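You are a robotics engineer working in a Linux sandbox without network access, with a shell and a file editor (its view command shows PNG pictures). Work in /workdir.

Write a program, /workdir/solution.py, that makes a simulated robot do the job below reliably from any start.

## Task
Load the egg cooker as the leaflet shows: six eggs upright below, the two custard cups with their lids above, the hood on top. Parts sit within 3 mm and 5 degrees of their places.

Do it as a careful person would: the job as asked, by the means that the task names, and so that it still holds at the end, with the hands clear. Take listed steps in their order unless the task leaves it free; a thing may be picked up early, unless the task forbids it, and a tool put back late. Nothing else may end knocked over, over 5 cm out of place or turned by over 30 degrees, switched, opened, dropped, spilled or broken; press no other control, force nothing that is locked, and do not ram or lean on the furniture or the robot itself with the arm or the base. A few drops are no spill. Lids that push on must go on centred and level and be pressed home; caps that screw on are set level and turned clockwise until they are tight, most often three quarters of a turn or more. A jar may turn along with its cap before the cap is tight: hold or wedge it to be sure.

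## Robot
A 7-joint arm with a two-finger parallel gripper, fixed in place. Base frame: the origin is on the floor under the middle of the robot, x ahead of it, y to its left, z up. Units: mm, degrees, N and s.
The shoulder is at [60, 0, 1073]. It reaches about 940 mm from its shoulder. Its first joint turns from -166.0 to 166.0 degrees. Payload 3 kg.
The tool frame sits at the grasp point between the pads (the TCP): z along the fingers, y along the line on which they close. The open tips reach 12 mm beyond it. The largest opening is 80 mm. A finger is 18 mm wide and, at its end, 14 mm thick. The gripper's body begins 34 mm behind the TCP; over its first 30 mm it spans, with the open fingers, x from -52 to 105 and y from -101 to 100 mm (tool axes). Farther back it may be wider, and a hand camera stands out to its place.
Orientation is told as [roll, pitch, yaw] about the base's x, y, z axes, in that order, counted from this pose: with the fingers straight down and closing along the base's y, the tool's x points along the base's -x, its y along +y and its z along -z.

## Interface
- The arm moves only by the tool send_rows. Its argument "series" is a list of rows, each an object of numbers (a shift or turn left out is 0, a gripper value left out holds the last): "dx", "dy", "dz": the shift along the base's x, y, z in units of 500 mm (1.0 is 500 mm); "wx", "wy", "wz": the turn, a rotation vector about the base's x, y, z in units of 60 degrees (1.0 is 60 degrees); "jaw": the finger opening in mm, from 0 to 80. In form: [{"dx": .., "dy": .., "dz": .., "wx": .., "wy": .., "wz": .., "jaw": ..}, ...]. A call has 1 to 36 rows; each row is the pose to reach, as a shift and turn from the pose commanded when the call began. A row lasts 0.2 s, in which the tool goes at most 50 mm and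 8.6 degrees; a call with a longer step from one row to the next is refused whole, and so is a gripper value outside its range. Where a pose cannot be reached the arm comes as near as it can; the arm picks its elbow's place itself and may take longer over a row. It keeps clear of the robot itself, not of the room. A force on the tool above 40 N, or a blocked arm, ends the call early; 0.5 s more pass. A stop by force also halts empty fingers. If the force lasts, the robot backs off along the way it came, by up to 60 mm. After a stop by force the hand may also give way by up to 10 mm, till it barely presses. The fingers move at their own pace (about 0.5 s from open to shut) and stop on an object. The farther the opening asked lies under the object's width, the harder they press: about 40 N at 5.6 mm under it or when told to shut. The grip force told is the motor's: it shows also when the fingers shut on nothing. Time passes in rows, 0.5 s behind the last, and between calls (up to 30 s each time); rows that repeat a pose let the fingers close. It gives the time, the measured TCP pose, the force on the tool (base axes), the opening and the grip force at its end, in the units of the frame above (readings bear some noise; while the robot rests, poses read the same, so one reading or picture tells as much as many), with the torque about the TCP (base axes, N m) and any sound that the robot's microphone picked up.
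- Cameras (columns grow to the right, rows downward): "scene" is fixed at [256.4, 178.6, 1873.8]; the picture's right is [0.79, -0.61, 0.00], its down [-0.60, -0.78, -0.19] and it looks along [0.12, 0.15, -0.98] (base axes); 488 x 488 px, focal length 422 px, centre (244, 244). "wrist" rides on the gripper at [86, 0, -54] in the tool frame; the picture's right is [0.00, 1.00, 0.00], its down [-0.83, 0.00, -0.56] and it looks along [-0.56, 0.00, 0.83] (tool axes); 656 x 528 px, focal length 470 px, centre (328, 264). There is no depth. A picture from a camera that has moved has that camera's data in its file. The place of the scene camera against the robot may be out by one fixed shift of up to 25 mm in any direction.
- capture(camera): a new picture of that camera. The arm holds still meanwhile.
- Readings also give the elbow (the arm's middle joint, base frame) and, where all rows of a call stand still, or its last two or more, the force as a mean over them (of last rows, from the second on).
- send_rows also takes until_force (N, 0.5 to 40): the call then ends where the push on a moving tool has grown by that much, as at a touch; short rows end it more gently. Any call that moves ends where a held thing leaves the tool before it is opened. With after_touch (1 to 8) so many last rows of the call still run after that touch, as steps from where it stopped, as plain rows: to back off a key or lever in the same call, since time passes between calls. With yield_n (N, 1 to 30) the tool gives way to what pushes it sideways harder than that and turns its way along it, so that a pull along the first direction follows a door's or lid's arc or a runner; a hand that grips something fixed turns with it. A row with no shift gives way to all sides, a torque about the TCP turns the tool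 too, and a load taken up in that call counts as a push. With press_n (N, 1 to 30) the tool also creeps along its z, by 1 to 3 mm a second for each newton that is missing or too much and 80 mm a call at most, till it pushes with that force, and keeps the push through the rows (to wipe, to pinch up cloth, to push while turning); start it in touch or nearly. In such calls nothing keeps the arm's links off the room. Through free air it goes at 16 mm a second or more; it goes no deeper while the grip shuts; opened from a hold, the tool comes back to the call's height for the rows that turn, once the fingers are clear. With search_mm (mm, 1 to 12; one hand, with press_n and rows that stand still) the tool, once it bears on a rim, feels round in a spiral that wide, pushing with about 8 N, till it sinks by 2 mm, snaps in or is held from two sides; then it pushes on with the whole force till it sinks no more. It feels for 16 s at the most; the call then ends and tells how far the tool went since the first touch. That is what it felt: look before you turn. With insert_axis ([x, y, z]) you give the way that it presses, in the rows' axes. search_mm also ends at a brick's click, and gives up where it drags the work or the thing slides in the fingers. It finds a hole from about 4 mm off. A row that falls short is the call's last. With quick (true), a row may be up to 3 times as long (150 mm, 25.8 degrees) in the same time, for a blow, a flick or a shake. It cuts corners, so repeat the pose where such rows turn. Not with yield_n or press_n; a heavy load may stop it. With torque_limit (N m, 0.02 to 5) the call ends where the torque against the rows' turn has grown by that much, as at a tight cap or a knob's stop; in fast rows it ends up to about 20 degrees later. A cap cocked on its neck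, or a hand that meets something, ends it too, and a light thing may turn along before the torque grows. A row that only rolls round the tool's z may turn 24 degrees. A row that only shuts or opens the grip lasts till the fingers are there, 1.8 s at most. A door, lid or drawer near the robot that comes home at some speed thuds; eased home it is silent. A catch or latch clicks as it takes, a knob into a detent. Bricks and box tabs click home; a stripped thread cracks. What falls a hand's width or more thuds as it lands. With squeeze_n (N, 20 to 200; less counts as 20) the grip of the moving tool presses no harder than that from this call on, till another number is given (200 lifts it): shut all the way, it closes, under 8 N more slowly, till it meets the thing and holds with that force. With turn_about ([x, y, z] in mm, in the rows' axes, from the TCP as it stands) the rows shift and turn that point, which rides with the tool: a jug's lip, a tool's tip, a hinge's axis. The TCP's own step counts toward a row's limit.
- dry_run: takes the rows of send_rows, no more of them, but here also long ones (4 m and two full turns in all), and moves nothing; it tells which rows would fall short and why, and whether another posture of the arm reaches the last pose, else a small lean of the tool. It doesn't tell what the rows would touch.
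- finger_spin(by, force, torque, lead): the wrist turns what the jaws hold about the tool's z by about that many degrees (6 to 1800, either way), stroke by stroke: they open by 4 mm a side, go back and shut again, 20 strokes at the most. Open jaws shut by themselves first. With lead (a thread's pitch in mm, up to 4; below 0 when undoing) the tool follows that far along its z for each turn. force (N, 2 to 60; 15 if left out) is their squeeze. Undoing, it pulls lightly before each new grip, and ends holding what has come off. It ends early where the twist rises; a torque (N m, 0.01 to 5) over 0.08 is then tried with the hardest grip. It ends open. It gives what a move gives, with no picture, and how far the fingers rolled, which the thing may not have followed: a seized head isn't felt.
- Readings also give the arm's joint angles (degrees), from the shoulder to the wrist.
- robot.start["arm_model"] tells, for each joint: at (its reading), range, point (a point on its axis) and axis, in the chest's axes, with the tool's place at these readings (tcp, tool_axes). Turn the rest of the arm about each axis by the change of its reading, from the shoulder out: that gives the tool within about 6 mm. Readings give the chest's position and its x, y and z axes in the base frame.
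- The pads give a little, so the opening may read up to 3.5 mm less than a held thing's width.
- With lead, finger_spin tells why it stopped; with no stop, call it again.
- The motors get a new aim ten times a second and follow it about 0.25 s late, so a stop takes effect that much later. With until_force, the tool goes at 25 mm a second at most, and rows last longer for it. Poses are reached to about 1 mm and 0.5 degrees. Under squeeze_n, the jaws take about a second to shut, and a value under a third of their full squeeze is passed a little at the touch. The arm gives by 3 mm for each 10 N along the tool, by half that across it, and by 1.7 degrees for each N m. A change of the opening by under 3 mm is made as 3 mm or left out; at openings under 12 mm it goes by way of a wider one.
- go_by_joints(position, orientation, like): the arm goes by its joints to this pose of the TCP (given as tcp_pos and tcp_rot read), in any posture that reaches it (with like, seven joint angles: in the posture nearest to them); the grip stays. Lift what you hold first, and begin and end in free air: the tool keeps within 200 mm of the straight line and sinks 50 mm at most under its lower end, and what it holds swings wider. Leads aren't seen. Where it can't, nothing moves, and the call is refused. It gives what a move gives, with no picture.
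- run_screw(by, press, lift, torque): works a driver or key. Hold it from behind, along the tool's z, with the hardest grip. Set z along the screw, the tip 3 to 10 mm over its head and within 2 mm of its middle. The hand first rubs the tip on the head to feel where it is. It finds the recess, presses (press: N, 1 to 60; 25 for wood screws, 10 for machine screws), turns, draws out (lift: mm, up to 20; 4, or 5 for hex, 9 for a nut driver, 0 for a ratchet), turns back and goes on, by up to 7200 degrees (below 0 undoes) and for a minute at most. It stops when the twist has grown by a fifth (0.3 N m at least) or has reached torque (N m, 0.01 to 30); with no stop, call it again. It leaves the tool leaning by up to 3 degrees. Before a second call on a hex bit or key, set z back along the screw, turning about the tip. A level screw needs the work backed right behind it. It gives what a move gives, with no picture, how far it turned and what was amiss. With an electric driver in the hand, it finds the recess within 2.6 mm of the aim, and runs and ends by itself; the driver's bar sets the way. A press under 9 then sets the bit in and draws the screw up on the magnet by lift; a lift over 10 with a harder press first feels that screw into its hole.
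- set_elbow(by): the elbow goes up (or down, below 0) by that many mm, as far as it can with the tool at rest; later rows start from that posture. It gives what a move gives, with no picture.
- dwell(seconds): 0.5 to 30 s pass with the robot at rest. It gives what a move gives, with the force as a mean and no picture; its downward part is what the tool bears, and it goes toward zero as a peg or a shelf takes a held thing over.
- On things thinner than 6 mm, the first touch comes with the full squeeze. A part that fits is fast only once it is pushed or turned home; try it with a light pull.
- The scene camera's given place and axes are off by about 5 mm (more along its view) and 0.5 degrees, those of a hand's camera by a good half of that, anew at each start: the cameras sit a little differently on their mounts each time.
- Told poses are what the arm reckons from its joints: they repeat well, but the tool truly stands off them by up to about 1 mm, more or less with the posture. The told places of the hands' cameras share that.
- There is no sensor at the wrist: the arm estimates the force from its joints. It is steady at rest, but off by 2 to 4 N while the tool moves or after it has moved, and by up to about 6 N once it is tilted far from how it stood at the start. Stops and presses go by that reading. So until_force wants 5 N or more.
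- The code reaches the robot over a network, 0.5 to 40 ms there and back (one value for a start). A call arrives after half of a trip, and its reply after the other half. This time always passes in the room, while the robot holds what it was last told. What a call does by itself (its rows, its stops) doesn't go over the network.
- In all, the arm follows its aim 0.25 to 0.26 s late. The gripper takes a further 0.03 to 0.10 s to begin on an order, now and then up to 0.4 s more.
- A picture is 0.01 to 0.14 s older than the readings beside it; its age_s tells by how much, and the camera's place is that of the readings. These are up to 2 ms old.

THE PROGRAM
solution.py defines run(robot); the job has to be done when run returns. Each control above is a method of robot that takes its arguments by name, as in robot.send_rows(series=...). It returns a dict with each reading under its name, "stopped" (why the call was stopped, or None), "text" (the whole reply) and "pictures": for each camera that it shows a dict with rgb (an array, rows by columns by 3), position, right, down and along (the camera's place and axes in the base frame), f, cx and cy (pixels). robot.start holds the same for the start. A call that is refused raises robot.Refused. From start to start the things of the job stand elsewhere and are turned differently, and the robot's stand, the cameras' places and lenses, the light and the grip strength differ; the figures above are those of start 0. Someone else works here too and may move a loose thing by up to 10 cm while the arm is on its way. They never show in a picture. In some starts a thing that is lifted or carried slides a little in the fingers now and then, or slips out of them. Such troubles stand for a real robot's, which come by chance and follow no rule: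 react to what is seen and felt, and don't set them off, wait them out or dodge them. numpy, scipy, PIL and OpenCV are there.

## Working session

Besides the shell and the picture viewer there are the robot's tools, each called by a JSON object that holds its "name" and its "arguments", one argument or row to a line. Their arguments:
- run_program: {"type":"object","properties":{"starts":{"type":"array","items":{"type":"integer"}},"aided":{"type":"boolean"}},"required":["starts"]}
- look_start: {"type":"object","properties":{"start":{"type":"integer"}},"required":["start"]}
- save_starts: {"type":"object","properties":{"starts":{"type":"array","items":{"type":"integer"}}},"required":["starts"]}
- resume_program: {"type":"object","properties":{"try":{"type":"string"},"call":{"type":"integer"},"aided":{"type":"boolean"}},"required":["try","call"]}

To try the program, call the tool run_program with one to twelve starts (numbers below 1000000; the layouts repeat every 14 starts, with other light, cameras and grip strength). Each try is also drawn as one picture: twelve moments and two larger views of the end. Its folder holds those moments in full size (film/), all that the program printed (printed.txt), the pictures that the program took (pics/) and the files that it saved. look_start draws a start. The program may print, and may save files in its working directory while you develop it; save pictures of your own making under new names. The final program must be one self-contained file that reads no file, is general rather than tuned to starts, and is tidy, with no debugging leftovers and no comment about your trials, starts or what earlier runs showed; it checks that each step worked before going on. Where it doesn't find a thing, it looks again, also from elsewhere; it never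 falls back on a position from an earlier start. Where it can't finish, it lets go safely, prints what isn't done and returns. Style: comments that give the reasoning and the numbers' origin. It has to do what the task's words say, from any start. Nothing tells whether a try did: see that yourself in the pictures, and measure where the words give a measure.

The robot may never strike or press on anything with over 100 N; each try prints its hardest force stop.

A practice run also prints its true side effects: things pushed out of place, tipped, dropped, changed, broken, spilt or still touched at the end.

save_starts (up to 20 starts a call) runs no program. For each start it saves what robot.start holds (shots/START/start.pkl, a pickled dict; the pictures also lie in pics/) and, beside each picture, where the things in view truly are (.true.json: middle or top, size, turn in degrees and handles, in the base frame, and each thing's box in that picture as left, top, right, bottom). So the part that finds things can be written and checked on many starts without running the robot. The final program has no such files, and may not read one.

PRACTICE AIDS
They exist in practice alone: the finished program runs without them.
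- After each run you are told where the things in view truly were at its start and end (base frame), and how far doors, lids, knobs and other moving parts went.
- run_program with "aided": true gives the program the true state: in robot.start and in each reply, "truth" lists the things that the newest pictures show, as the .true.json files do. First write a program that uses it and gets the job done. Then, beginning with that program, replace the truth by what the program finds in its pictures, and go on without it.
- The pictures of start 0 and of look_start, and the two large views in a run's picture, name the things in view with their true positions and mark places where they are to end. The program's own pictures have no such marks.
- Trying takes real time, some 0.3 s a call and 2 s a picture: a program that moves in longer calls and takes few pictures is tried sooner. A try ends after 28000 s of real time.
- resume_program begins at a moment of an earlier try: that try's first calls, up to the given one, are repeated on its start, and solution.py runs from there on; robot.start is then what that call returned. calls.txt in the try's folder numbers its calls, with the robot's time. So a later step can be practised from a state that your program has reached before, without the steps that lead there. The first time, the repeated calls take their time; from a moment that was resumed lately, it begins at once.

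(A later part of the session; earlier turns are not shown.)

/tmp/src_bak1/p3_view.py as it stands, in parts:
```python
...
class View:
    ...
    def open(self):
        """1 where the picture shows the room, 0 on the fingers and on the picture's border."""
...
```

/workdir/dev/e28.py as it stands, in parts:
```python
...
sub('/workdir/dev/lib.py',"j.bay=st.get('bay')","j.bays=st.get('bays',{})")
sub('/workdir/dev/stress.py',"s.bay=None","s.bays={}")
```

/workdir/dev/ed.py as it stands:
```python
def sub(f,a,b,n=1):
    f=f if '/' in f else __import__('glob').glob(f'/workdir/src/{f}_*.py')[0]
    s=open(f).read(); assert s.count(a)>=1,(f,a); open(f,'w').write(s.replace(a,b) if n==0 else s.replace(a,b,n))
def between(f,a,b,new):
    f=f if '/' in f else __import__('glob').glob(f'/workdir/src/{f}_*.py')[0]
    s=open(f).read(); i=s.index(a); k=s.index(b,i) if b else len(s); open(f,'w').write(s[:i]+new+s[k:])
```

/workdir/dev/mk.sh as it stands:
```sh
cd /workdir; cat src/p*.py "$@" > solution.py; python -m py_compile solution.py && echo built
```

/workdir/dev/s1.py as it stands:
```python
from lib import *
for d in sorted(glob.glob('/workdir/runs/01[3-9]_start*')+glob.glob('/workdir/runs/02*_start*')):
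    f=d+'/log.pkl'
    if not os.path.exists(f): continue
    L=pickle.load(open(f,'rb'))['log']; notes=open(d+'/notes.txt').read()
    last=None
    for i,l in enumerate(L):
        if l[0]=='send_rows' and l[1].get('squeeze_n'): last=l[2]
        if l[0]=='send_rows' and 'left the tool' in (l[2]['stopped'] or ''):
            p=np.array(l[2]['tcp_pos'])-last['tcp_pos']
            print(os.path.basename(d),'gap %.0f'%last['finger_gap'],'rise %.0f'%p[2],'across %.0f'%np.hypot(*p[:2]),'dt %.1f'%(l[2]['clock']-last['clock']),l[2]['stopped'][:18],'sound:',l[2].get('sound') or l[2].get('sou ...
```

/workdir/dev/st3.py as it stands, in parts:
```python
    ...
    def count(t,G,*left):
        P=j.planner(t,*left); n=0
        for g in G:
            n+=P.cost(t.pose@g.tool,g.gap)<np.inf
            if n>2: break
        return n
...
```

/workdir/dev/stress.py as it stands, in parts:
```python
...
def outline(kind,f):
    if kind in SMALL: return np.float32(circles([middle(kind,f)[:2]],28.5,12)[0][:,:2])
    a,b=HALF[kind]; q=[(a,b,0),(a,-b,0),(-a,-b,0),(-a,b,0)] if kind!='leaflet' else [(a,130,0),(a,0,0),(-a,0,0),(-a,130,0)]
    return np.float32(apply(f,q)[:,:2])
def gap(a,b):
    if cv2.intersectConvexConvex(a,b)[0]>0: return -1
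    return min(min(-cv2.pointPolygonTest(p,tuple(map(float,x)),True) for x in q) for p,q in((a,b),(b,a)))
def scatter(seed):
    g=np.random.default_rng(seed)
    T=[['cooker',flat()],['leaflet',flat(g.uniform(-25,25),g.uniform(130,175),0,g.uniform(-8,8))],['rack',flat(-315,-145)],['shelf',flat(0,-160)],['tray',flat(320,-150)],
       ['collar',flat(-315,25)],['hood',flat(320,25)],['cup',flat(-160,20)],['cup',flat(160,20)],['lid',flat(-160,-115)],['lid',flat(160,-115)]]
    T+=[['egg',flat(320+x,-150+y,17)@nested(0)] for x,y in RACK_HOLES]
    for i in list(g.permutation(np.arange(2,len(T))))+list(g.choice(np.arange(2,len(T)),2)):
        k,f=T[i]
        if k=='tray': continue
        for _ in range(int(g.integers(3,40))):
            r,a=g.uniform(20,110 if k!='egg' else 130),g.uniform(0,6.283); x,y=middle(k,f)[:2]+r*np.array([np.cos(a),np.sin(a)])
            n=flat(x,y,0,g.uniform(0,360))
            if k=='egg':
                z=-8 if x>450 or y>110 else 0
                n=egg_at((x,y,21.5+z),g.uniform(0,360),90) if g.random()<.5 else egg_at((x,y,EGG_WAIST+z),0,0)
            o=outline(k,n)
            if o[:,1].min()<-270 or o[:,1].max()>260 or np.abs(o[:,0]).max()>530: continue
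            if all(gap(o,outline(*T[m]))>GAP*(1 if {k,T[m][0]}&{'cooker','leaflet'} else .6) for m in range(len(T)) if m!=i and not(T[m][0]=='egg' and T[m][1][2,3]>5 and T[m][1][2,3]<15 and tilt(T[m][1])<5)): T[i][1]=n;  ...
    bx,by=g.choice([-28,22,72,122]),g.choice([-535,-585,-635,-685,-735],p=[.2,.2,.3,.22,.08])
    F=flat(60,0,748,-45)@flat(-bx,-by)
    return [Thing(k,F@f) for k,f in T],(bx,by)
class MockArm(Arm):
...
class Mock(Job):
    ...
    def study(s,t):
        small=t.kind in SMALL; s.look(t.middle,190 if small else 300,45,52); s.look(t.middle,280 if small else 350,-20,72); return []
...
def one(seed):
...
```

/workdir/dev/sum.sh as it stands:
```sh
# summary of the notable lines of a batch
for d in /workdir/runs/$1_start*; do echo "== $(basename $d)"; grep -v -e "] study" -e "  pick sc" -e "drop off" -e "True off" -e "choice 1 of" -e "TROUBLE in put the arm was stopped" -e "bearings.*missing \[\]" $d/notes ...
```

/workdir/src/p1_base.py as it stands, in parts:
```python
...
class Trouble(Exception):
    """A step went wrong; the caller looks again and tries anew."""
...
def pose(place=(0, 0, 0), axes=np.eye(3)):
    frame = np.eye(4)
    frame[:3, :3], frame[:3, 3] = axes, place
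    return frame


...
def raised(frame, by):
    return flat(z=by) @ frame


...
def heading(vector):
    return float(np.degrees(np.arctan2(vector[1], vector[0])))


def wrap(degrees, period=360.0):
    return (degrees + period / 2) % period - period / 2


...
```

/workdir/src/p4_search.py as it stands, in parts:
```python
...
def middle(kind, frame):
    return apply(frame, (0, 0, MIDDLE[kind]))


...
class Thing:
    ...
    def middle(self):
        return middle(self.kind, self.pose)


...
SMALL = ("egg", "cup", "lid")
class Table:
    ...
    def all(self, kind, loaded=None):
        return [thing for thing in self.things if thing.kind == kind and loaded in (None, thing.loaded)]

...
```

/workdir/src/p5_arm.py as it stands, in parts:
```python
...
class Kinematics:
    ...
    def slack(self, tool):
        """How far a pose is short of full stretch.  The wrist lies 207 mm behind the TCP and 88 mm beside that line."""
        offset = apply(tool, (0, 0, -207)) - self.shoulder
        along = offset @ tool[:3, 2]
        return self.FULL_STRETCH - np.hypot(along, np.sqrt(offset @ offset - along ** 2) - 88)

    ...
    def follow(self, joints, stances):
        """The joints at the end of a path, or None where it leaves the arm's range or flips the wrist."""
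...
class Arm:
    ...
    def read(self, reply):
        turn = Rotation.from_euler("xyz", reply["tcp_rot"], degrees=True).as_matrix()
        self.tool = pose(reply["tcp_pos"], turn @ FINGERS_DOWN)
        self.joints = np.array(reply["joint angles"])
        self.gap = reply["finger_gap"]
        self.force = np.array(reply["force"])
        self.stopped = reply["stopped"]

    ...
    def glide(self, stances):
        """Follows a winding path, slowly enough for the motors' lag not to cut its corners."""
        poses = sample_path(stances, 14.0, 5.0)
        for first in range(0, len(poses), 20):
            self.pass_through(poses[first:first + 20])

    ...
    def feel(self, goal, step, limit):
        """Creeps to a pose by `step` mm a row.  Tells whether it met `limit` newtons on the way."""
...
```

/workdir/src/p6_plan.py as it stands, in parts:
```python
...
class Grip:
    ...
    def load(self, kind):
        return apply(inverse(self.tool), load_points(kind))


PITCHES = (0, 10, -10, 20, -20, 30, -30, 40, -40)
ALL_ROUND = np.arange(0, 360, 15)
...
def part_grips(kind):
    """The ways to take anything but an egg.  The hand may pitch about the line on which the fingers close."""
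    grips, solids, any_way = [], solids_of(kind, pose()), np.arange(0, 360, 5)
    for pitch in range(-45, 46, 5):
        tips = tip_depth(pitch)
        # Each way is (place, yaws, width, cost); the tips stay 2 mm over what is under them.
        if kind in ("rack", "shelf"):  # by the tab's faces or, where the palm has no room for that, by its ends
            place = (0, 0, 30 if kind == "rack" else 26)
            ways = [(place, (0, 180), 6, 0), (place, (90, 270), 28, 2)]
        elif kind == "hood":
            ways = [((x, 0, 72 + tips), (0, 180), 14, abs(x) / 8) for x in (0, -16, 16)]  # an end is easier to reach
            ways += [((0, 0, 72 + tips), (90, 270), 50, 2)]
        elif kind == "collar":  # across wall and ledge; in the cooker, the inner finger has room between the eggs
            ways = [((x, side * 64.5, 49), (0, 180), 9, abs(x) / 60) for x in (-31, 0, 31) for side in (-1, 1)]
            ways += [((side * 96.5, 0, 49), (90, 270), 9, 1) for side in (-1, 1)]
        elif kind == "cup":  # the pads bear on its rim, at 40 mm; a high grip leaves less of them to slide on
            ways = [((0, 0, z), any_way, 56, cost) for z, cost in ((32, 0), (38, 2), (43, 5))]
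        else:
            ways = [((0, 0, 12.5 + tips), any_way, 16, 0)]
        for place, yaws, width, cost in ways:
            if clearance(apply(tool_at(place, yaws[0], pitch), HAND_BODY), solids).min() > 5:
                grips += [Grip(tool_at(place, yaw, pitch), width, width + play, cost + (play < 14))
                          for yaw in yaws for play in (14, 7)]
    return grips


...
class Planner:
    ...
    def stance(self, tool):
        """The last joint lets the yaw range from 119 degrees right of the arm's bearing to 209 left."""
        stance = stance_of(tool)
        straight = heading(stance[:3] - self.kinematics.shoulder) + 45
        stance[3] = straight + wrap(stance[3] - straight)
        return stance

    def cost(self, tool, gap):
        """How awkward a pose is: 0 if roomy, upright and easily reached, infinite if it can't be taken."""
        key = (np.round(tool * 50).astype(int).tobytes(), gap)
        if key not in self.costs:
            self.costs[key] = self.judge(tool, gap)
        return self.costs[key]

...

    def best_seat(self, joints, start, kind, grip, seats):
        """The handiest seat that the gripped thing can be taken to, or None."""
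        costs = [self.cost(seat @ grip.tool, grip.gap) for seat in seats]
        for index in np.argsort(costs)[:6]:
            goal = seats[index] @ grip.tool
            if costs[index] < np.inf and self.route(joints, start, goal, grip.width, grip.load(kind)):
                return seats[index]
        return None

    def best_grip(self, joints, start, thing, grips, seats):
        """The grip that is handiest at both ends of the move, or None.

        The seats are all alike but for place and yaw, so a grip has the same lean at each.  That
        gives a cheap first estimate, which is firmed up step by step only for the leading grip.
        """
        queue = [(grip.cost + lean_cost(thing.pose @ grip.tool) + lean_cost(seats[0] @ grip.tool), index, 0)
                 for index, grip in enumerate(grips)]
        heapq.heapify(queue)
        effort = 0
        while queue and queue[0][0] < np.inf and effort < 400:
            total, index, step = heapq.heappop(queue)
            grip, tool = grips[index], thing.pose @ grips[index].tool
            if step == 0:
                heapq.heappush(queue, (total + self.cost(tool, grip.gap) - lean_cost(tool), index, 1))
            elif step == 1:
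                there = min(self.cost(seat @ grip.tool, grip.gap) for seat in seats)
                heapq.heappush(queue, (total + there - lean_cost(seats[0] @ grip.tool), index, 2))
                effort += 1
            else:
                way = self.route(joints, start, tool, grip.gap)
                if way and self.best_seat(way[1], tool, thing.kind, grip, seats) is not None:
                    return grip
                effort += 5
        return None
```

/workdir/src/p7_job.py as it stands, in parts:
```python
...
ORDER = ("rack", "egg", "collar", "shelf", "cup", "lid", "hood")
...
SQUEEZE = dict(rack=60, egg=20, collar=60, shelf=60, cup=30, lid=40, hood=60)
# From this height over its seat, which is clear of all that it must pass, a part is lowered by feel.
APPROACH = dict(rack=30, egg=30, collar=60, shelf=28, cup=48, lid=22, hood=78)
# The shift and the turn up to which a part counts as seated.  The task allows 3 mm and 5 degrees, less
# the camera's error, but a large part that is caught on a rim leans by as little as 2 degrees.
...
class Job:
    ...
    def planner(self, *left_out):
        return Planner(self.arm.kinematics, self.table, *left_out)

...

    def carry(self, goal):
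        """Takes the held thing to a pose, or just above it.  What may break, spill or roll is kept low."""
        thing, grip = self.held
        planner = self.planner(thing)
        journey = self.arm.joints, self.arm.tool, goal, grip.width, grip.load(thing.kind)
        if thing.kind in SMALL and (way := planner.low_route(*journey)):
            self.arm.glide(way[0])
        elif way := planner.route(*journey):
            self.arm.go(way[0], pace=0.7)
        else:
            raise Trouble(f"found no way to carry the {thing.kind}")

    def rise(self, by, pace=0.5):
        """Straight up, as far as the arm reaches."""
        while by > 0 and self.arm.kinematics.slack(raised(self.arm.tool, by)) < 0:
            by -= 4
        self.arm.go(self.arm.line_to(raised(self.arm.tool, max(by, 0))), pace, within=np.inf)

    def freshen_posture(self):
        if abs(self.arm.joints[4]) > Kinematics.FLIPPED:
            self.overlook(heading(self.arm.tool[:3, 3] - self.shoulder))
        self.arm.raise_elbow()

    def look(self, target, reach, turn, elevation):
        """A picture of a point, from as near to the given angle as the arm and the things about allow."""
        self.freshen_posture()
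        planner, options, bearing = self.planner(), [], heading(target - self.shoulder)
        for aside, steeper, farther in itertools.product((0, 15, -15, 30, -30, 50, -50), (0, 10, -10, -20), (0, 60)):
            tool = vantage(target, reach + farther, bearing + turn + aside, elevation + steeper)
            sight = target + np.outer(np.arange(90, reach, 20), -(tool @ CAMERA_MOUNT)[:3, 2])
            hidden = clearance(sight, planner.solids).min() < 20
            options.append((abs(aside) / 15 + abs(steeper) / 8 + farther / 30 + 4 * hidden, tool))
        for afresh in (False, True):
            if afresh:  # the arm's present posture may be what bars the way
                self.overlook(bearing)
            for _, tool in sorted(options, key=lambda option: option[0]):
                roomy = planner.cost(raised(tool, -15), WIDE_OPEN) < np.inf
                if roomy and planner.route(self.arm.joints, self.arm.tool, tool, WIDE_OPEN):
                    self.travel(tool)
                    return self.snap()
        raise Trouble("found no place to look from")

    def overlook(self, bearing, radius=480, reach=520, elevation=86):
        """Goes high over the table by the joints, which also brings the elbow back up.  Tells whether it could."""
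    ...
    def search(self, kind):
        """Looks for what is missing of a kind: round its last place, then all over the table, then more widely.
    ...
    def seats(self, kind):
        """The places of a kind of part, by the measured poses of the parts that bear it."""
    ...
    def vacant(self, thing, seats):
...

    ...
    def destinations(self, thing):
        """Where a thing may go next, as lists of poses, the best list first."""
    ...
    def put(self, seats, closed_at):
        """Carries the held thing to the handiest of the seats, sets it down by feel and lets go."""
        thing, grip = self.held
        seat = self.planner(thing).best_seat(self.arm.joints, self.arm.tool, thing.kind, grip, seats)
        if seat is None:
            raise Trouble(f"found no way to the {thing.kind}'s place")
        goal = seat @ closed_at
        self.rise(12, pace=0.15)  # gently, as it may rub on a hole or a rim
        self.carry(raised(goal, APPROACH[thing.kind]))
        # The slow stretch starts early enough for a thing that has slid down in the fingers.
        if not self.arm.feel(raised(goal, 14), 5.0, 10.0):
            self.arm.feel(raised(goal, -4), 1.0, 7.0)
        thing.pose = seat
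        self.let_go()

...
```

```bash
cd /workdir/dev && cat > e29.py <<'E'
from ed import *
between('p7','    def carry(','    def rise(','')
between('p7','# From this height over its seat','# The shift and the turn up to','')
sub('p6','''PITCHES = (''','''# From this height over its seat, which is clear of all that it must pass, a part is lowered by feel.
APPROACH = dict(rack=30, egg=30, collar=60, shelf=28, cup=48, lid=22, hood=78)
PITCHES = (''')
between('p6','    def best_seat(','    def best_grip(','''    def haul(self, joints, start, goal, kind, grip):
        """A path that takes a held thing to where it can be lowered to the goal by feel, or None.

        What may break, spill or roll is kept low; so is the rest, where the arm can't reach higher.
        """
        for route in (self.low_route, self.route) if kind in SMALL else (self.route, self.low_route):
            way = route(joints, start, raised(goal, APPROACH[kind]), grip.width, grip.load(kind))
            if way and self.kinematics.follow(way[1], [way[0][-1], self.stance(goal)]) is not None:
                return way[0]
        return None

    def best_seat(self, joints, start, kind, grip, seats):
        """The handiest seat that the gripped thing can be taken to, or None."""
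        costs = [self.cost(seat @ grip.tool, grip.gap) for seat in seats]
        for index in np.argsort(costs)[:4]:
            if costs[index] < np.inf and self.haul(joints, start, seats[index] @ grip.tool, kind, grip):
                return seats[index]
        return None

''')
sub('p6','''                if way and self.best_seat(way[1], tool, thing.kind, grip, seats) is not None:
                    return grip
                effort += 5
''','''                if way and self.best_seat(way[1], tool, thing.kind, grip, seats) is not None:
                    return grip
                effort += 15 if way else 3
''')
sub('p6','''for x in (-31, 0, 31) for side in (-1, 1)]
            ways += [((side * 96.5, 0, 49), (90, 270), 9, 1) for side in (-1, 1)]''','''for x in (-70, -31, 0, 31, 70) for side in (-1, 1)]
            ways += [((side * 96.5, y, 49), (90, 270), 9, 1 + abs(y) / 20) for y in (-38, 0, 38) for side in (-1, 1)]''')
sub('p6','(0, 180), 9, abs(x) / 60)','(0, 180), 9, (x / 40) ** 2)')
between('p7','''        seat = self.planner(thing).best_seat(''','''        # The slow stretch''','''        planner = self.planner(thing)
        seat = planner.best_seat(self.arm.joints, self.arm.tool, thing.kind, grip, seats)
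        if seat is None:
            raise Trouble(f"found no way to the {thing.kind}'s place")
        goal = seat @ closed_at
        self.rise(12, pace=0.15)  # gently, as it may rub on a hole or a rim
        path = planner.haul(self.arm.joints, self.arm.tool, goal, thing.kind, grip)
        if path is None:
            raise Trouble(f"found no way to carry the {thing.kind}")
        self.arm.glide(path)
''')
sub('p6','''            if way and self.kinematics.follow(way[1], [way[0][-1], self.stance(goal)]) is not None:
                return way[0]''','''            if way and self.kinematics.follow(way[1], [way[0][-1], self.stance(goal)]) is not None:
                return list(way[0])''')
sub('p7','(0, 10, -10, -20), (0, 60))','(0, 10, -10, -20, -35), (0, 60))')
sub('p5','"""Follows a winding path, slowly enough for the motors\' lag not to cut its corners."""','"""Follows a path at 70 mm a second at most, where the motors\' lag hardly cuts its corners."""')
E
python e29.py; export OMP_NUM_THREADS=1 OPENBLAS_NUM_THREADS=1; time V=-v timeout 570 python stress.py - 105 118 134 151 152 194 217 227 230 225 108 158 175 178 186
```

```text
105 (72, -685) 22 {'room for collar': 9, 'found no way to grip the collar': 9, 'not loaded: collar, shelf, cup, lid, hood': 1} 20s
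118 (122, -735) 18 {'room for collar': 9, 'found no way to grip the collar': 9, 'not loaded: collar, shelf, cup, lid, hood': 1} 11s
151 (122, -685) 17 {'room for collar': 9, 'found no way to grip the collar': 9, 'not loaded: collar, shelf, cup, lid, hood': 1} 9s
152 (22, -735) 24 {'room for hood': 9, 'found no way to grip the hood': 9, 'not loaded: hood': 1} 14s
217 (122, -735) 18 {'room for collar': 9, 'found no way to grip the collar': 9, 'not loaded: collar, shelf, cup, lid, hood': 1} 11s
230 (22, -735) 30 {'room for cup': 18, 'found no way to grip the cup': 18, 'not loaded: cup, lid, hood': 1} 89s
225 (122, -535) 25 {'room for lid': 1, 'found no way to grip the lid': 1, 'the arm fell short of its aim': 8, 'not loaded: lid, hood': 1} 21s
108 (72, -535) 16 {'the arm fell short of its aim': 1, 'the cooker is loaded': 1} 11s
175 (-28, -685) 16 {'room for egg': 1, 'the cooker is loaded': 1} 12s
178 (-28, -685) 17 {'room for cup': 1, 'the cooker is loaded': 1} 30s
186 (22, -635) 19 {'room for cup': 1, 'the cooker is loaded': 1} 26s
ok 8 of 15
real	2m44.871s
user	5m1.581s
sys	0m2.580s
```

```bash
cd /workdir/dev && cat > st5.py <<'E'
from stress import *
for seed,kind in ((105,'collar'),(151,'collar'),(152,'hood')):
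    things,b=scatter(seed); j=Mock(things); j.overlook(45)
    for k in ORDER[:ORDER.index(kind)]:
        for t in j.table.all(k): t.pose=j.vacant(t,j.seats(k))[0]; t.loaded=True
    t=j.table.one(kind); j.study(t); j.freshen_posture(); P=j.planner(t); G=part_grips(kind); K=j.arm.kinematics
    sl=np.array([K.slack(t.pose@g.tool) for g in G]); c=np.array([P.cost(t.pose@g.tool,g.gap) for g in G])
    print(seed,'grips',len(G),'slack>0',(sl>0).sum(),'max',sl.max().round(),'finite',(c<np.inf).sum(),'yaw rel',wrap(heading(t.pose[:,0])-heading(t.middle-j.shoulder),180))
    for i in np.argsort(c)[:8]:
        if c[i]<np.inf:
            T=t.pose@G[i].tool; w=P.route(j.arm.joints,j.arm.tool,T,G[i].gap)
            print('  ',P.stance(T)[3:],G[i].tool[:3,3],'slack %.0f'%sl[i],'hover %.0f'%K.slack(raised(T,70)),'high %.0f'%K.slack(raised(T,j.arm.tool[2,3]-T[2,3])),bool(w),[round(P.cost(s@G[i].tool,G[i].gap),1) for s in j.destinations(t)[0]])
import stress
old=MockArm.send
def send(s,poses,**o):
    n=s.short; old(s,poses,**o)
    if s.short>n: print('short at',s.stance,s.joints,file=sys.stderr)
MockArm.send=send; print(one(225)); print(one(108)); print(K.low,K.high)
E
python st5.py
```

```text
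105 grips 672 slack>0 10 max 25.0 finite 10 yaw rel 87.18060627249702
   [251.85  -0.    35.  ] [-96.5  38.   49. ] slack 25 hover 37 high 39 False [inf, inf]
   [251.85  -0.    35.  ] [-96.5  38.   49. ] slack 25 hover 37 high 39 False [inf, inf]
   [251.85  -0.    30.  ] [-96.5  38.   49. ] slack 17 hover 28 high 26 False [inf, inf]
   [251.85  -0.    30.  ] [-96.5  38.   49. ] slack 17 hover 28 high 26 False [inf, inf]
   [251.85  -0.    35.  ] [96.5 38.  49. ] slack 14 hover 26 high 28 False [inf, inf]
   [251.85  -0.    35.  ] [96.5 38.  49. ] slack 14 hover 26 high 28 False [inf, inf]
   [251.85  -0.    25.  ] [-96.5  38.   49. ] slack 8 hover 17 high 12 False [inf, inf]
   [251.85  -0.    25.  ] [-96.5  38.   49. ] slack 8 hover 17 high 12 False [inf, inf]
151 grips 672 slack>0 8 max 29.0 finite 0 yaw rel 23.032632069306317
152 grips 280 slack>0 0 max -7.0 finite 0 yaw rel -85.83689884432792
(225, (122, -535), 25, {'room for lid': 1, 'found no way to grip the lid': 1, 'the arm fell short of its aim': 8, 'not loaded: lid, hood': 1}, '22s')
(108, (72, -535), 16, {'the arm fell short of its aim': 1, 'the cooker is loaded': 1}, '11s')
[-164.  -99. -164.    6. -164.  -33. -209.] [164.  99. 164. 174. 164. 179. 119.]short at [327.7  149.86 927.53 132.58   0.   -13.8 ] [  52.33  -30.1   -33.53  168.72   -4.65   41.87 -105.82]
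short at [327.7  149.86 927.53 132.58   0.   -13.8 ] [  48.83  -29.06  -29.17  168.75   -1.04   41.76 -108.39]
short at [327.7  149.86 927.53 132.58   0.   -13.8 ] [  48.83  -29.06  -29.17  168.75   -1.04   41.76 -108.39]
short at [327.7  149.86 927.53 132.58   0.   -13.8 ] [  48.83  -29.06  -29.17  168.75   -1.04   41.76 -108.39]
short at [327.7  149.86 927.53 132.58   0.   -13.8 ] [  48.83  -29.06  -29.17  168.75   -1.04   41.76 -108.39]
short at [327.7  149.86 927.53 132.58   0.   -13.8 ] [  48.83  -29.06  -29.17  168.75   -1.04   41.76 -108.39]
short at [327.7  149.86 927.53 132.58   0.   -13.8 ] [  48.83  -29.06  -29.17  168.75   -1.04   41.76 -108.39]
short at [327.7  149.86 927.53 132.58   0.   -13.8 ] [  48.83  -29.06  -29.17  168.75   -1.04   41.76 -108.39]
short at [346.22 167.36 884.4   78.67  -0.    -3.8 ] [ 28.62 -15.26   2.04 169.93   8.63  23.01 -55.93]
```

```bash
cd /workdir/dev && python - <<'E'
from ed import *
sub('/workdir/dev/stress.py','def scatter(seed):','''def scatter(seed):
    for k in itertools.count():
        T,b=scatter0(seed+100000*k); d=lambda k:[np.hypot(*(t.middle[:2]-(60,0))) for t in T if t.kind==k]
        if max(d('collar'))<870 and max(d('hood'))<892 and max(d('egg')+d('cup'))<820 and min(d('lid')+d('egg'))>345 and min(gap(outline('cup',t.pose),outline('leaflet',T[1].pose)) for t in T if t.kind=='cup')>45: return T,b
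def scatter0(seed):''')
E
export OMP_NUM_THREADS=1 OPENBLAS_NUM_THREADS=1; time V=-v python stress.py 300 500 > stress2.txt; cat stress2.txt
```

```text
Still running in the background as job /tmp/bash_jobs.1000/5b26f1e5c0bc (pid 22820).
```

```bash
cd /workdir/dev && cat stress2.txt
```

```text
337 (122, -535) 15 {'the arm fell short of its aim': 1, 'the cooker is loaded': 1} 12s
399 (72, -635) 17 {'room for lid': 1, 'the cooker is loaded': 1} 18s
487 (-28, -585) 16 {'room for cup': 1, 'the cooker is loaded': 1} 19s
ok 200 of 200
```

```bash
cd /workdir/dev && cat > f1.py <<'E'
import glob,re,numpy as np
E=[];F=[]
for d in sorted(glob.glob('/workdir/runs/01[5-9]_start*')+glob.glob('/workdir/runs/02*_start*')):
    try: L=open(d+'/notes.txt').read().splitlines()
    except: continue
    for l in L:
        m=re.search(r'(study|check) egg.*tilt (\d+)/([\d.]+)',l)
        if m:
            a,b=float(m.group(2)),float(m.group(3))
            if abs(a-b)>12 or a>100: print(d[-12:],l[:150])
            if 'check egg True' in l: F.append(a)
print(len(F),np.bincount(np.int32(F)))
E
python f1.py; cd /workdir; sh dev/mk.sh dev/hook.py
```

```text
/015_start12 [117|p38] study egg [683.7 354.7 776.2] tilt 179 true-est [-0.7  0.3  1.4] tilt 0/179.3
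015_start148 [96|p33] study egg [529.  304.1 776.3] tilt 178 true-est [ 0.1 -0.   1.3] tilt 0/178.3
015_start148 [197|p58] study egg [599.6  99.1 782.1] tilt 146 true-est [-0.8 -1.   0.2] tilt 33/145.8
016_start144 [97|p33] study egg [627.4  76.2 781. ] tilt 179 true-est [-0.4 -0.1  2.6] tilt 0/178.8
016_start144 [177|p53] study egg [627.6  75.1 781. ] tilt 172 true-est [-0.5 -0.3  1.6] tilt 8/172.2
016_start147 [77|p28] study egg [555.8   5.2 781.2] tilt 179 true-est [ 0.2 -0.3  2.4] tilt 0/178.7
016_start149 [78|p28] study egg [663.7 375.3 776.5] tilt 178 true-est [ 0.3 -0.3  1.1] tilt 0/178.0
016_start156 [153|p48] study egg [ 605.6 -123.2  762.6] tilt 110 true-est [-0.1  0.4 -0. ] tilt 110/109.8
016_start157 [58|p23] study egg [499.4 207.  777.3] tilt 178 true-est [0.6 0.1 0.3] tilt 0/178.0
016_start157 [80|p28] study egg [705.9  66.9 782.4] tilt 179 true-est [0.1 0.2 1.2] tilt 0/178.6
016_start157 [139|p43] study egg [850.5  63.9 767.5] tilt 54 true-est [ 2.7 -1.7 -7.5] tilt 93/54.2
017_start170 [135|p43] study egg [ 605.1 -123.3  762.2] tilt 109 true-est [0.4 0.4 0.3] tilt 110/109.4
017_start171 [139|p43] study egg [853.   61.3 762.3] tilt 123 true-est [-1.   0.6 -0.5] tilt 93/122.5
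019_start207 [221|p61] study egg [509.6 116.2 781. ] tilt 136 true-est [-1.4 -1.   2.2] tilt 43/135.8
020_start170 [123|p41] study egg [ 605.3 -123.2  762.4] tilt 110 true-est [0.2 0.3 0.1] tilt 110/109.9
020_start211 [167|p49] study egg [696.6 106.7 770.9] tilt 114 true-est [ 0.8 -0.4 -0.3] tilt 115/114.2
020_start211 [245|p69] study egg [561.3  -4.8 781. ] tilt 149 true-est [-1.1 -0.4  2.4] tilt 31/148.8
020_start212 [126|p41] study egg [ 605.7 -123.2  762.4] tilt 110 true-est [-0.1  0.3  0.2] tilt 110/110.1
022_start209 [101|p34] study egg [754.4 274.  771.3] tilt 109 true-est [ 0.4 -0.3 -0.8] tilt 110/108.8
022_start210 [114|p35] study egg [415.6 175.3 771.9] tilt 109 true-est [-0.   1.1 -1.3] tilt 110/109.1
023_start226 [161|p48] study egg [ 605.3 -122.8  762.6] tilt 110 true-est [ 0.2 -0.1 -0.1] tilt 110/109.7
307 [103 165  35   3   1]
built
```

{"name": "run_program", "arguments": {
  "starts": [227,229,230,231,232,233,237,242],
  "aided": true
}}

```text
start 227: the program ran to its end; ended at 905 s after 397 calls; force stops 0; side effects: none; picture: runs/024_start227/film.png
truly, at the start (base frame, mm): egg rack middle [168.0, 646.0, 769.0], turned 131.0 degrees; egg middle [750.0, -40.0, 762.0], turned 84.0 degrees; egg middle [663.0, 199.0, 782.0], turned -45.0 degrees; egg middle [663.0, 111.0, 782.0], turned -45.0 degrees; egg middle [500.0, 207.0, 776.0], turned -147.0 degrees; egg middle [706.0, 67.0, 782.0], turned -45.0 degrees; egg middle [853.0, 61.0, 761.0], turned -168.0 degrees; steam collar middle [351.0, 747.0, 779.0], turned -54.0 degrees; cup shelf middle [451.0, 352.0, 766.0], turned -45.0 degrees; custard cup middle [462.0, 589.0, 768.0], turned -45.0 degrees; cup lid middle [255.0, 444.0, 760.0], turned -92.0 degrees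; custard cup middle [688.0, 363.0, 768.0], turned -45.0 degrees; cup lid middle [609.0, 260.0, 761.0], turned 20.0 degrees; steam hood middle [869.0, 243.0, 793.0], turned 68.0 degrees
truly, at the end (base frame, mm): egg rack middle [565.0, 466.0, 815.0], turned 135.0 degrees; egg middle [587.0, 400.0, 813.0], turned -60.0 degrees; egg middle [543.0, 444.0, 814.0], turned -174.0 degrees; egg middle [499.0, 488.0, 814.0], turned 85.0 degrees; steam collar middle [564.0, 466.0, 831.0], turned -45.0 degrees; cup shelf middle [564.0, 466.0, 869.0], turned -45.0 degrees; custard cup middle [601.0, 429.0, 875.0], turned 75.0 degrees; cup lid middle [527.0, 502.0, 902.0], turned -64.0 degrees; custard cup middle [528.0, 502.0, 875.0], turned -90.0 degrees; cup lid middle [600.0, 429.0, 902.0], turned 35.0 degrees; steam hood middle [565.0, 466.0, 900.0], turned 135.0 degrees
the cooker is loaded

start 229: the program ran to its end; ended at 805 s after 348 calls; force stops 0; side effects: none; picture: runs/024_start229/film.png
truly, at the start (base frame, mm): egg rack middle [239.0, 585.0, 769.0], turned -45.0 degrees; egg middle [619.0, 155.0, 781.0], turned -45.0 degrees; egg middle [663.0, 199.0, 781.0], turned -45.0 degrees; egg middle [663.0, 111.0, 781.0], turned -45.0 degrees; egg middle [706.0, 155.0, 781.0], turned -45.0 degrees; egg middle [706.0, 67.0, 781.0], turned -45.0 degrees; egg middle [661.0, 312.0, 776.0], turned 36.0 degrees; steam collar middle [367.0, 743.0, 779.0], turned -112.0 degrees; cup shelf middle [451.0, 352.0, 766.0], turned -45.0 degrees; custard cup middle [424.0, 581.0, 768.0], turned -154.0 degrees; cup lid middle [321.0, 450.0, 761.0], turned -3.0 degrees; custard cup middle [855.0, 146.0, 768.0], turned -42.0 degrees; cup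 lid middle [559.0, 239.0, 761.0], turned 57.0 degrees; steam hood middle [829.0, 291.0, 793.0], turned 47.0 degrees; black work board middle [522.0, 423.0, 752.0], turned -45.0 degrees; egg cooker middle [561.0, 462.0, 778.0], turned -45.0 degrees
truly, at the end (base frame, mm): egg rack middle [565.0, 465.0, 815.0], turned -45.0 degrees; egg middle [587.0, 399.0, 813.0], turned -90.0 degrees; egg middle [500.0, 487.0, 814.0], turned 70.0 degrees; egg middle [543.0, 443.0, 813.0], turned 119.0 degrees; steam collar middle [564.0, 465.0, 831.0], turned -45.0 degrees; cup shelf middle [565.0, 466.0, 869.0], turned -45.0 degrees; custard cup middle [528.0, 502.0, 875.0], turned -34.0 degrees; cup lid middle [602.0, 429.0, 902.0], turned 12.0 degrees; custard cup middle [602.0, 428.0, 875.0], turned -27.0 degrees; cup lid middle [528.0, 501.0, 902.0], turned 88.0 degrees; steam hood middle [565.0, 465.0, 900.0], turned 135.0 degrees
the cooker is loaded

start 230: the program ran to its end; ended at 854 s after 372 calls; force stops 0; side effects: none; picture: runs/024_start230/film.png
truly, at the start (base frame, mm): egg rack middle [168.0, 515.0, 769.0], turned -45.0 degrees; egg middle [548.0, 84.0, 781.0], turned -45.0 degrees; egg middle [479.0, 110.0, 776.0], turned 178.0 degrees; egg middle [592.0, 40.0, 781.0], turned -45.0 degrees; egg middle [636.0, 84.0, 781.0], turned -45.0 degrees; egg middle [636.0, -4.0, 781.0], turned -45.0 degrees; egg middle [721.0, -57.0, 762.0], turned -166.0 degrees; steam collar middle [289.0, 635.0, 779.0], turned -45.0 degrees; cup shelf middle [380.0, 281.0, 766.0], turned -45.0 degrees; custard cup middle [391.0, 518.0, 768.0], turned -45.0 degrees; cup lid middle [264.0, 400.0, 761.0], turned -27.0 degrees; custard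 cup middle [619.0, 274.0, 768.0], turned 129.0 degrees; cup lid middle [552.0, 210.0, 761.0], turned -51.0 degrees; steam hood middle [798.0, 193.0, 793.0], turned 9.0 degrees
truly, at the end (base frame, mm): egg rack middle [493.0, 395.0, 815.0], turned -45.0 degrees; steam collar middle [494.0, 395.0, 831.0], turned -45.0 degrees; cup shelf middle [494.0, 395.0, 869.0], turned -45.0 degrees; custard cup middle [530.0, 358.0, 875.0], turned 75.0 degrees; cup lid middle [456.0, 431.0, 902.0], turned -72.0 degrees; custard cup middle [457.0, 431.0, 875.0], turned 114.0 degrees; cup lid middle [531.0, 358.0, 902.0], turned -66.0 degrees; steam hood middle [493.0, 395.0, 900.0], turned 135.0 degrees; egg cooker middle [491.0, 392.0, 778.0], turned -45.0 degrees; black work board middle [451.0, 352.0, 752.0], turned -45.0 degrees
the cooker is loaded

start 231: the program ran to its end; ended at 950 s after 411 calls; force stops 0; side effects: none; picture: runs/024_start231/film.png
truly, at the start (base frame, mm): egg rack middle [133.0, 479.0, 769.0], turned -45.0 degrees; egg middle [652.0, 189.0, 776.0], turned -12.0 degrees; egg middle [669.0, -116.0, 762.0], turned 55.0 degrees; egg middle [556.0, 5.0, 781.0], turned -45.0 degrees; egg middle [600.0, 49.0, 781.0], turned -45.0 degrees; egg middle [600.0, -39.0, 781.0], turned -45.0 degrees; egg middle [644.0, 5.0, 781.0], turned -45.0 degrees; steam collar middle [238.0, 660.0, 779.0], turned 5.0 degrees; cup shelf middle [345.0, 246.0, 766.0], turned -45.0 degrees; custard cup middle [402.0, 525.0, 768.0], turned 156.0 degrees; cup lid middle [295.0, 432.0, 761.0], turned -147.0 degrees; custard cup middle [545.0, 197.0, 768.0], turned 49.0 degrees; cup lid middle [426.0, 106.0, 761.0], turned 26.0 degrees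; steam hood middle [780.0, 138.0, 792.0], turned -138.0 degrees; black work board middle [416.0, 317.0, 752.0], turned -45.0 degrees; egg cooker middle [455.0, 356.0, 778.0], turned -45.0 degrees
truly, at the end (base frame, mm): egg rack middle [459.0, 359.0, 815.0], turned -45.0 degrees; egg middle [481.0, 293.0, 814.0], turned 6.0 degrees; steam collar middle [458.0, 359.0, 831.0], turned -45.0 degrees; cup shelf middle [459.0, 359.0, 869.0], turned -45.0 degrees; custard cup middle [495.0, 322.0, 875.0], turned -84.0 degrees; cup lid middle [495.0, 321.0, 902.0], turned -57.0 degrees; custard cup middle [422.0, 396.0, 875.0], turned 35.0 degrees; cup lid middle [422.0, 396.0, 902.0], turned 41.0 degrees; steam hood middle [458.0, 360.0, 900.0], turned -45.0 degrees; egg cooker middle [455.0, 356.0, 778.0], turned -45.0 degrees; black work board middle [416.0, 317.0, 752.0], turned -45.0 degrees
the arm was stopped: stopped in row 21: the held thing left the tool; the commanded pose is now the measured one
the cooker is loaded

start 232: the program ran to its end; ended at 844 s after 369 calls; force stops 0; side effects: none; picture: runs/024_start232/film.png
truly, at the start (base frame, mm): egg rack middle [133.0, 621.0, 769.0], turned -45.0 degrees; egg middle [513.0, 190.0, 782.0], turned -45.0 degrees; egg middle [650.0, 4.0, 762.0], turned 36.0 degrees; egg middle [556.0, 146.0, 782.0], turned -45.0 degrees; egg middle [724.0, 96.0, 762.0], turned -139.0 degrees; egg middle [600.0, 103.0, 782.0], turned -45.0 degrees; egg middle [529.0, 304.0, 776.0], turned -162.0 degrees; steam collar middle [219.0, 813.0, 779.0], turned 116.0 degrees; cup shelf middle [345.0, 387.0, 766.0], turned -45.0 degrees; custard cup middle [368.0, 638.0, 768.0], turned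 102.0 degrees; cup lid middle [286.0, 540.0, 761.0], turned 45.0 degrees; custard cup middle [582.0, 398.0, 768.0], turned -45.0 degrees; cup lid middle [474.0, 251.0, 761.0], turned 28.0 degrees; steam hood middle [763.0, 325.0, 793.0], turned -88.0 degrees
truly, at the end (base frame, mm): egg rack middle [458.0, 501.0, 815.0], turned -45.0 degrees; egg middle [437.0, 479.0, 813.0], turned 30.0 degrees; egg middle [481.0, 435.0, 814.0], turned -7.0 degrees; steam collar middle [458.0, 502.0, 831.0], turned 135.0 degrees; cup shelf middle [459.0, 501.0, 869.0], turned -45.0 degrees; custard cup middle [495.0, 464.0, 875.0], turned -137.0 degrees; cup lid middle [422.0, 538.0, 902.0], turned 120.0 degrees; custard cup middle [421.0, 538.0, 875.0], turned -75.0 degrees; cup lid middle [495.0, 464.0, 902.0], turned 43.0 degrees; steam hood middle [459.0, 501.0, 900.0], turned -45.0 degrees; egg cooker middle [455.0, 498.0, 778.0], turned -45.0 degrees; black work board middle [416.0, 458.0, 752.0], turned -45.0 degrees
the cooker is loaded

start 233: the program ran to its end; ended at 802 s after 353 calls; force stops 0; side effects: none; picture: runs/024_start233/film.png
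truly, at the start (base frame, mm): egg rack middle [137.0, 665.0, 769.0], turned -42.0 degrees; egg middle [548.0, 226.0, 782.0], turned -45.0 degrees; egg middle [592.0, 269.0, 782.0], turned -45.0 degrees; egg middle [664.0, 375.0, 776.0], turned -45.0 degrees; egg middle [569.0, 372.0, 776.0], turned -99.0 degrees; egg middle [636.0, 138.0, 782.0], turned -45.0 degrees; egg middle [749.0, 94.0, 762.0], turned 27.0 degrees; steam collar middle [248.0, 838.0, 779.0], turned 155.0 degrees; cup shelf middle [380.0, 423.0, 766.0], turned -45.0 degrees; custard cup middle [400.0, 716.0, 768.0], turned -7.0 degrees; cup lid middle [232.0, 501.0, 761.0], turned 158.0 degrees; custard cup middle [647.0, 450.0, 768.0], turned 134.0 degrees; cup lid middle [467.0, 247.0, 761.0], turned -135.0 degrees; steam hood middle [834.0, 321.0, 792.0], turned -176.0 degrees; black work board middle [451.0, 494.0, 752.0], turned -45.0 degrees; egg cooker middle [491.0, 533.0, 778.0], turned -45.0 degrees
truly, at the end (base frame, mm): egg rack middle [495.0, 536.0, 815.0], turned -45.0 degrees; egg middle [517.0, 470.0, 813.0], turned -30.0 degrees; egg middle [429.0, 558.0, 814.0], turned 72.0 degrees; egg middle [473.0, 514.0, 814.0], turned -174.0 degrees; steam collar middle [494.0, 536.0, 831.0], turned 135.0 degrees; cup shelf middle [494.0, 536.0, 869.0], turned -45.0 degrees; custard cup middle [457.0, 572.0, 875.0], turned -67.0 degrees; cup lid middle [531.0, 499.0, 902.0], turned 143.0 degrees; custard cup middle [531.0, 500.0, 875.0], turned 58.0 degrees; cup lid middle [457.0, 572.0, 902.0], turned -105.0 degrees; steam hood middle [495.0, 536.0, 900.0], turned -45.0 degrees
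the cooker is loaded

start 237: the program ran to its end; ended at 752 s after 325 calls; force stops 0; side effects: none; picture: runs/024_start237/film.png
truly, at the start (base frame, mm): egg rack middle [129.0, 757.0, 769.0], turned -41.0 degrees; egg middle [725.0, 155.0, 776.0], turned -104.0 degrees; egg middle [495.0, 303.0, 776.0], turned -173.0 degrees; egg middle [605.0, 419.0, 776.0], turned -44.0 degrees; egg middle [671.0, 261.0, 782.0], turned -45.0 degrees; egg middle [689.0, 344.0, 776.0], turned 91.0 degrees; egg middle [770.0, 250.0, 776.0], turned 126.0 degrees; steam collar middle [324.0, 812.0, 779.0], turned -45.0 degrees; cup shelf middle [402.0, 449.0, 766.0], turned 140.0 degrees; custard cup middle [426.0, 695.0, 768.0], turned -45.0 degrees; cup lid middle [346.0, 630.0, 761.0], turned -50.0 degrees; custard cup middle [653.0, 469.0, 768.0], turned -45.0 degrees; cup lid middle [557.0, 373.0, 761.0], turned -45.0 degrees; steam hood middle [832.0, 430.0, 793.0], turned -123.0 degrees
truly, at the end (base frame, mm): egg rack middle [529.0, 571.0, 815.0], turned -45.0 degrees; egg middle [507.0, 549.0, 813.0], turned -89.0 degrees; egg middle [463.0, 593.0, 814.0], turned 84.0 degrees; egg middle [551.0, 505.0, 814.0], turned 148.0 degrees; steam collar middle [530.0, 571.0, 831.0], turned -45.0 degrees; cup shelf middle [529.0, 571.0, 869.0], turned 135.0 degrees; custard cup middle [566.0, 535.0, 875.0], turned 61.0 degrees; cup lid middle [566.0, 534.0, 902.0], turned 10.0 degrees; custard cup middle [492.0, 609.0, 875.0], turned -60.0 degrees; cup lid middle [492.0, 608.0, 902.0], turned 0.0 degrees; steam hood middle [529.0, 571.0, 900.0], turned -44.0 degrees
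the cooker is loaded

start 242: the program ran to its end; ended at 858 s after 371 calls; force stops 0; side effects: none; picture: runs/024_start242/film.png
truly, at the start (base frame, mm): egg rack middle [204.0, 550.0, 769.0], turned -45.0 degrees; egg middle [741.0, -25.0, 762.0], turned 178.0 degrees; egg middle [627.0, 163.0, 782.0], turned -45.0 degrees; egg middle [627.0, 76.0, 782.0], turned -45.0 degrees; egg middle [695.0, 243.0, 776.0], turned -125.0 degrees; egg middle [518.0, 141.0, 776.0], turned 113.0 degrees; egg middle [715.0, 76.0, 782.0], turned -45.0 degrees; steam collar middle [319.0, 757.0, 778.0], turned -43.0 degrees; cup shelf middle [416.0, 317.0, 766.0], turned -45.0 degrees; custard cup middle [426.0, 554.0, 768.0], turned -45.0 degrees; cup lid middle [344.0, 474.0, 761.0], turned -55.0 degrees; custard cup middle [732.0, 343.0, 768.0], turned 140.0 degrees; cup lid middle [557.0, 232.0, 761.0], turned -45.0 degrees; steam hood middle [858.0, 161.0, 792.0], turned 92.0 degrees; black work board middle [486.0, 387.0, 752.0], turned -45.0 degrees; egg cooker middle [526.0, 427.0, 778.0], turned -45.0 degrees
truly, at the end (base frame, mm): egg rack middle [530.0, 430.0, 815.0], turned -45.0 degrees; egg middle [552.0, 364.0, 814.0], turned 85.0 degrees; steam collar middle [529.0, 430.0, 831.0], turned -45.0 degrees; cup shelf middle [529.0, 430.0, 869.0], turned -45.0 degrees; custard cup middle [565.0, 393.0, 875.0], turned 75.0 degrees; cup lid middle [493.0, 467.0, 902.0], turned 20.0 degrees; custard cup middle [493.0, 467.0, 875.0], turned 125.0 degrees; cup lid middle [566.0, 393.0, 902.0], turned -15.0 degrees; steam hood middle [529.0, 430.0, 900.0], turned 135.0 degrees; egg cooker middle [526.0, 427.0, 778.0], turned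 -45.0 degrees; black work board middle [487.0, 388.0, 752.0], turned -45.0 degrees
the cooker is loaded
```

```bash
cd /workdir/dev; sh sum.sh 024 140; python f1.py | grep 024_; python s1.py | tail -1; python a2.py 024 | grep -v "^{"
```

```text
== 024_start227
[397|p101] cpu 55 MB 253 undone [] clock [903.6]
== 024_start229
[34|p16] bearings fix [-1.3  2.9 -5.5] floor 750.7 missing ['tray']
[180|p51]  check egg False off [ 0.6  1.3 -1.8] 10.0 true-est [-0.4 -0.1 -1.7] tilt 9/10.0 | free 0.91  
[184|p53]  check egg False off [ 0.6  1.4 -1.7] 9.1 true-est [-0.4 -0.1 -1.8] tilt 9/9.1 | free 0.90  
[348|p91] cpu 56 MB 254 undone [] clock [802.8]
== 024_start230
[114|p36]  check egg False off [ 1.9 -0.1 -0.3] 13.6 true-est [ 1.  -0.  -1.2] tilt 13/13.7 | free 0.90  
[137|p41]  check egg False off [ 0.1  0.1 -1.3] 3.2 true-est [ 1.2  0.4 -1.3] tilt 3/3.2 | free 0.95  
[189|p55]  check egg False off [ 2.   0.3 -0.8] 13.3 true-est [ 1.  -0.4 -0.6] tilt 13/13.5 | free 0.93  
[372|p98] cpu 55 MB 251 undone [] clock [850.8]
== 024_start231
[75|p26]  check egg False off [ 0.2  0.7 -2. ] 3.5 true-est [-0.1  0.4  0.4] tilt 3/3.7 | free 0.78  
[191|p56]   STOP: stopped in row 21: the held thing left the tool; the command [491.4, 109.2, 812.1] [1.6, -1.3, -0.2] gap 10.1
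[199|p58] SEARCH egg missing []
[220|p63]  check egg False off [4.5 1.1 0. ] 58.7 true-est [ 1.   0.8 -0.9] tilt 59/58.8 | free 0.69  
[224|p65]  check egg False off [ 4.7  1.2 -0.2] 59.1 true-est [ 0.8  0.7 -0.7] tilt 59/59.2 | free 0.78  
[224|p65]  plan egg [] choice 3 of 5 1s
[411|p108] cpu 62 MB 246 undone [] clock [948.5]
== 024_start232
[369|p96] cpu 54 MB 249 undone [] clock [841.7]
== 024_start233
[353|p91] cpu 52 MB 246 undone [] clock [800.0]
== 024_start237
[325|p86] cpu 51 MB 251 undone [] clock [750.0]
== 024_start242
[160|p46]  check egg False off [ 0.6  0.1 -0.7] 3.9 true-est [-0.2 -0.7  0.4] tilt 4/3.9 | free 0.90  
[187|p53]  check egg False off [ 0.5  0.3 -0.6] 3.4 true-est [-0.1 -0.8  0.2] tilt 4/3.4 | free 0.89  
[371|p96] cpu 53 MB 253 undone [] clock [856.3]
024_start231 [203|p60] study egg [501.8 141.2 771.4] tilt 114 true-est [ 0.2  0.8 -0.8] tilt 115/114.5
024_start231 gap 41 rise 27 across 186 dt 6.6 stopped in row 21: sound: None
024_start227 cooker est-true [0.5 0.7] dyaw 0.0 rack 1.7 egg 1.8 collar 1.2 shelf 1.2 cup 1.0 lid 1.1 hood 1.7
024_start229 cooker est-true [0.7 0.5] dyaw 0.1 rack 1.2 egg 1.9 collar 0.2 shelf 1.7 cup 1.4 lid 1.7 hood 1.2
024_start230 cooker est-true [-1.5 -0.4] dyaw -0.0 rack 0.8 egg 1.1 collar 0.2 shelf 0.2 cup 0.6 lid 1.2 hood 0.8
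024_start231 cooker est-true [-0.2 -0.5] dyaw 0.1 rack 1.2 egg 1.4 collar 0.2 shelf 1.2 cup 1.0 lid 1.1 hood 1.2
024_start232 cooker est-true [ 0.3 -0.3] dyaw 0.1 rack 0.2 egg 1.3 collar 1.2 shelf 1.2 cup 0.4 lid 1.0 hood 1.2
024_start233 cooker est-true [-0.2  0.4] dyaw 0.0 rack 1.2 egg 1.4 collar 0.2 shelf 0.2 cup 1.0 lid 0.6 hood 1.2
024_start237 cooker est-true [-0.7 -0.4] dyaw 0.1 rack 0.8 egg 1.1 collar 1.4 shelf 0.8 cup 0.4 lid 1.1 hood 0.8
024_start242 cooker est-true [0.6 0.3] dyaw -0.0 rack 1.2 egg 1.4 collar 0.2 shelf 0.2 cup 1.0 lid 1.0 hood 0.2
rack [1.18 1.33 1.66]
egg [1.17 1.56 1.95]
collar [0.24 1.26 1.43]
shelf [1.02 1.33 1.66]
cup [0.6  1.02 1.4 ]
lid [1.02 1.17 1.69]
hood [1.18 1.33 1.66]
```

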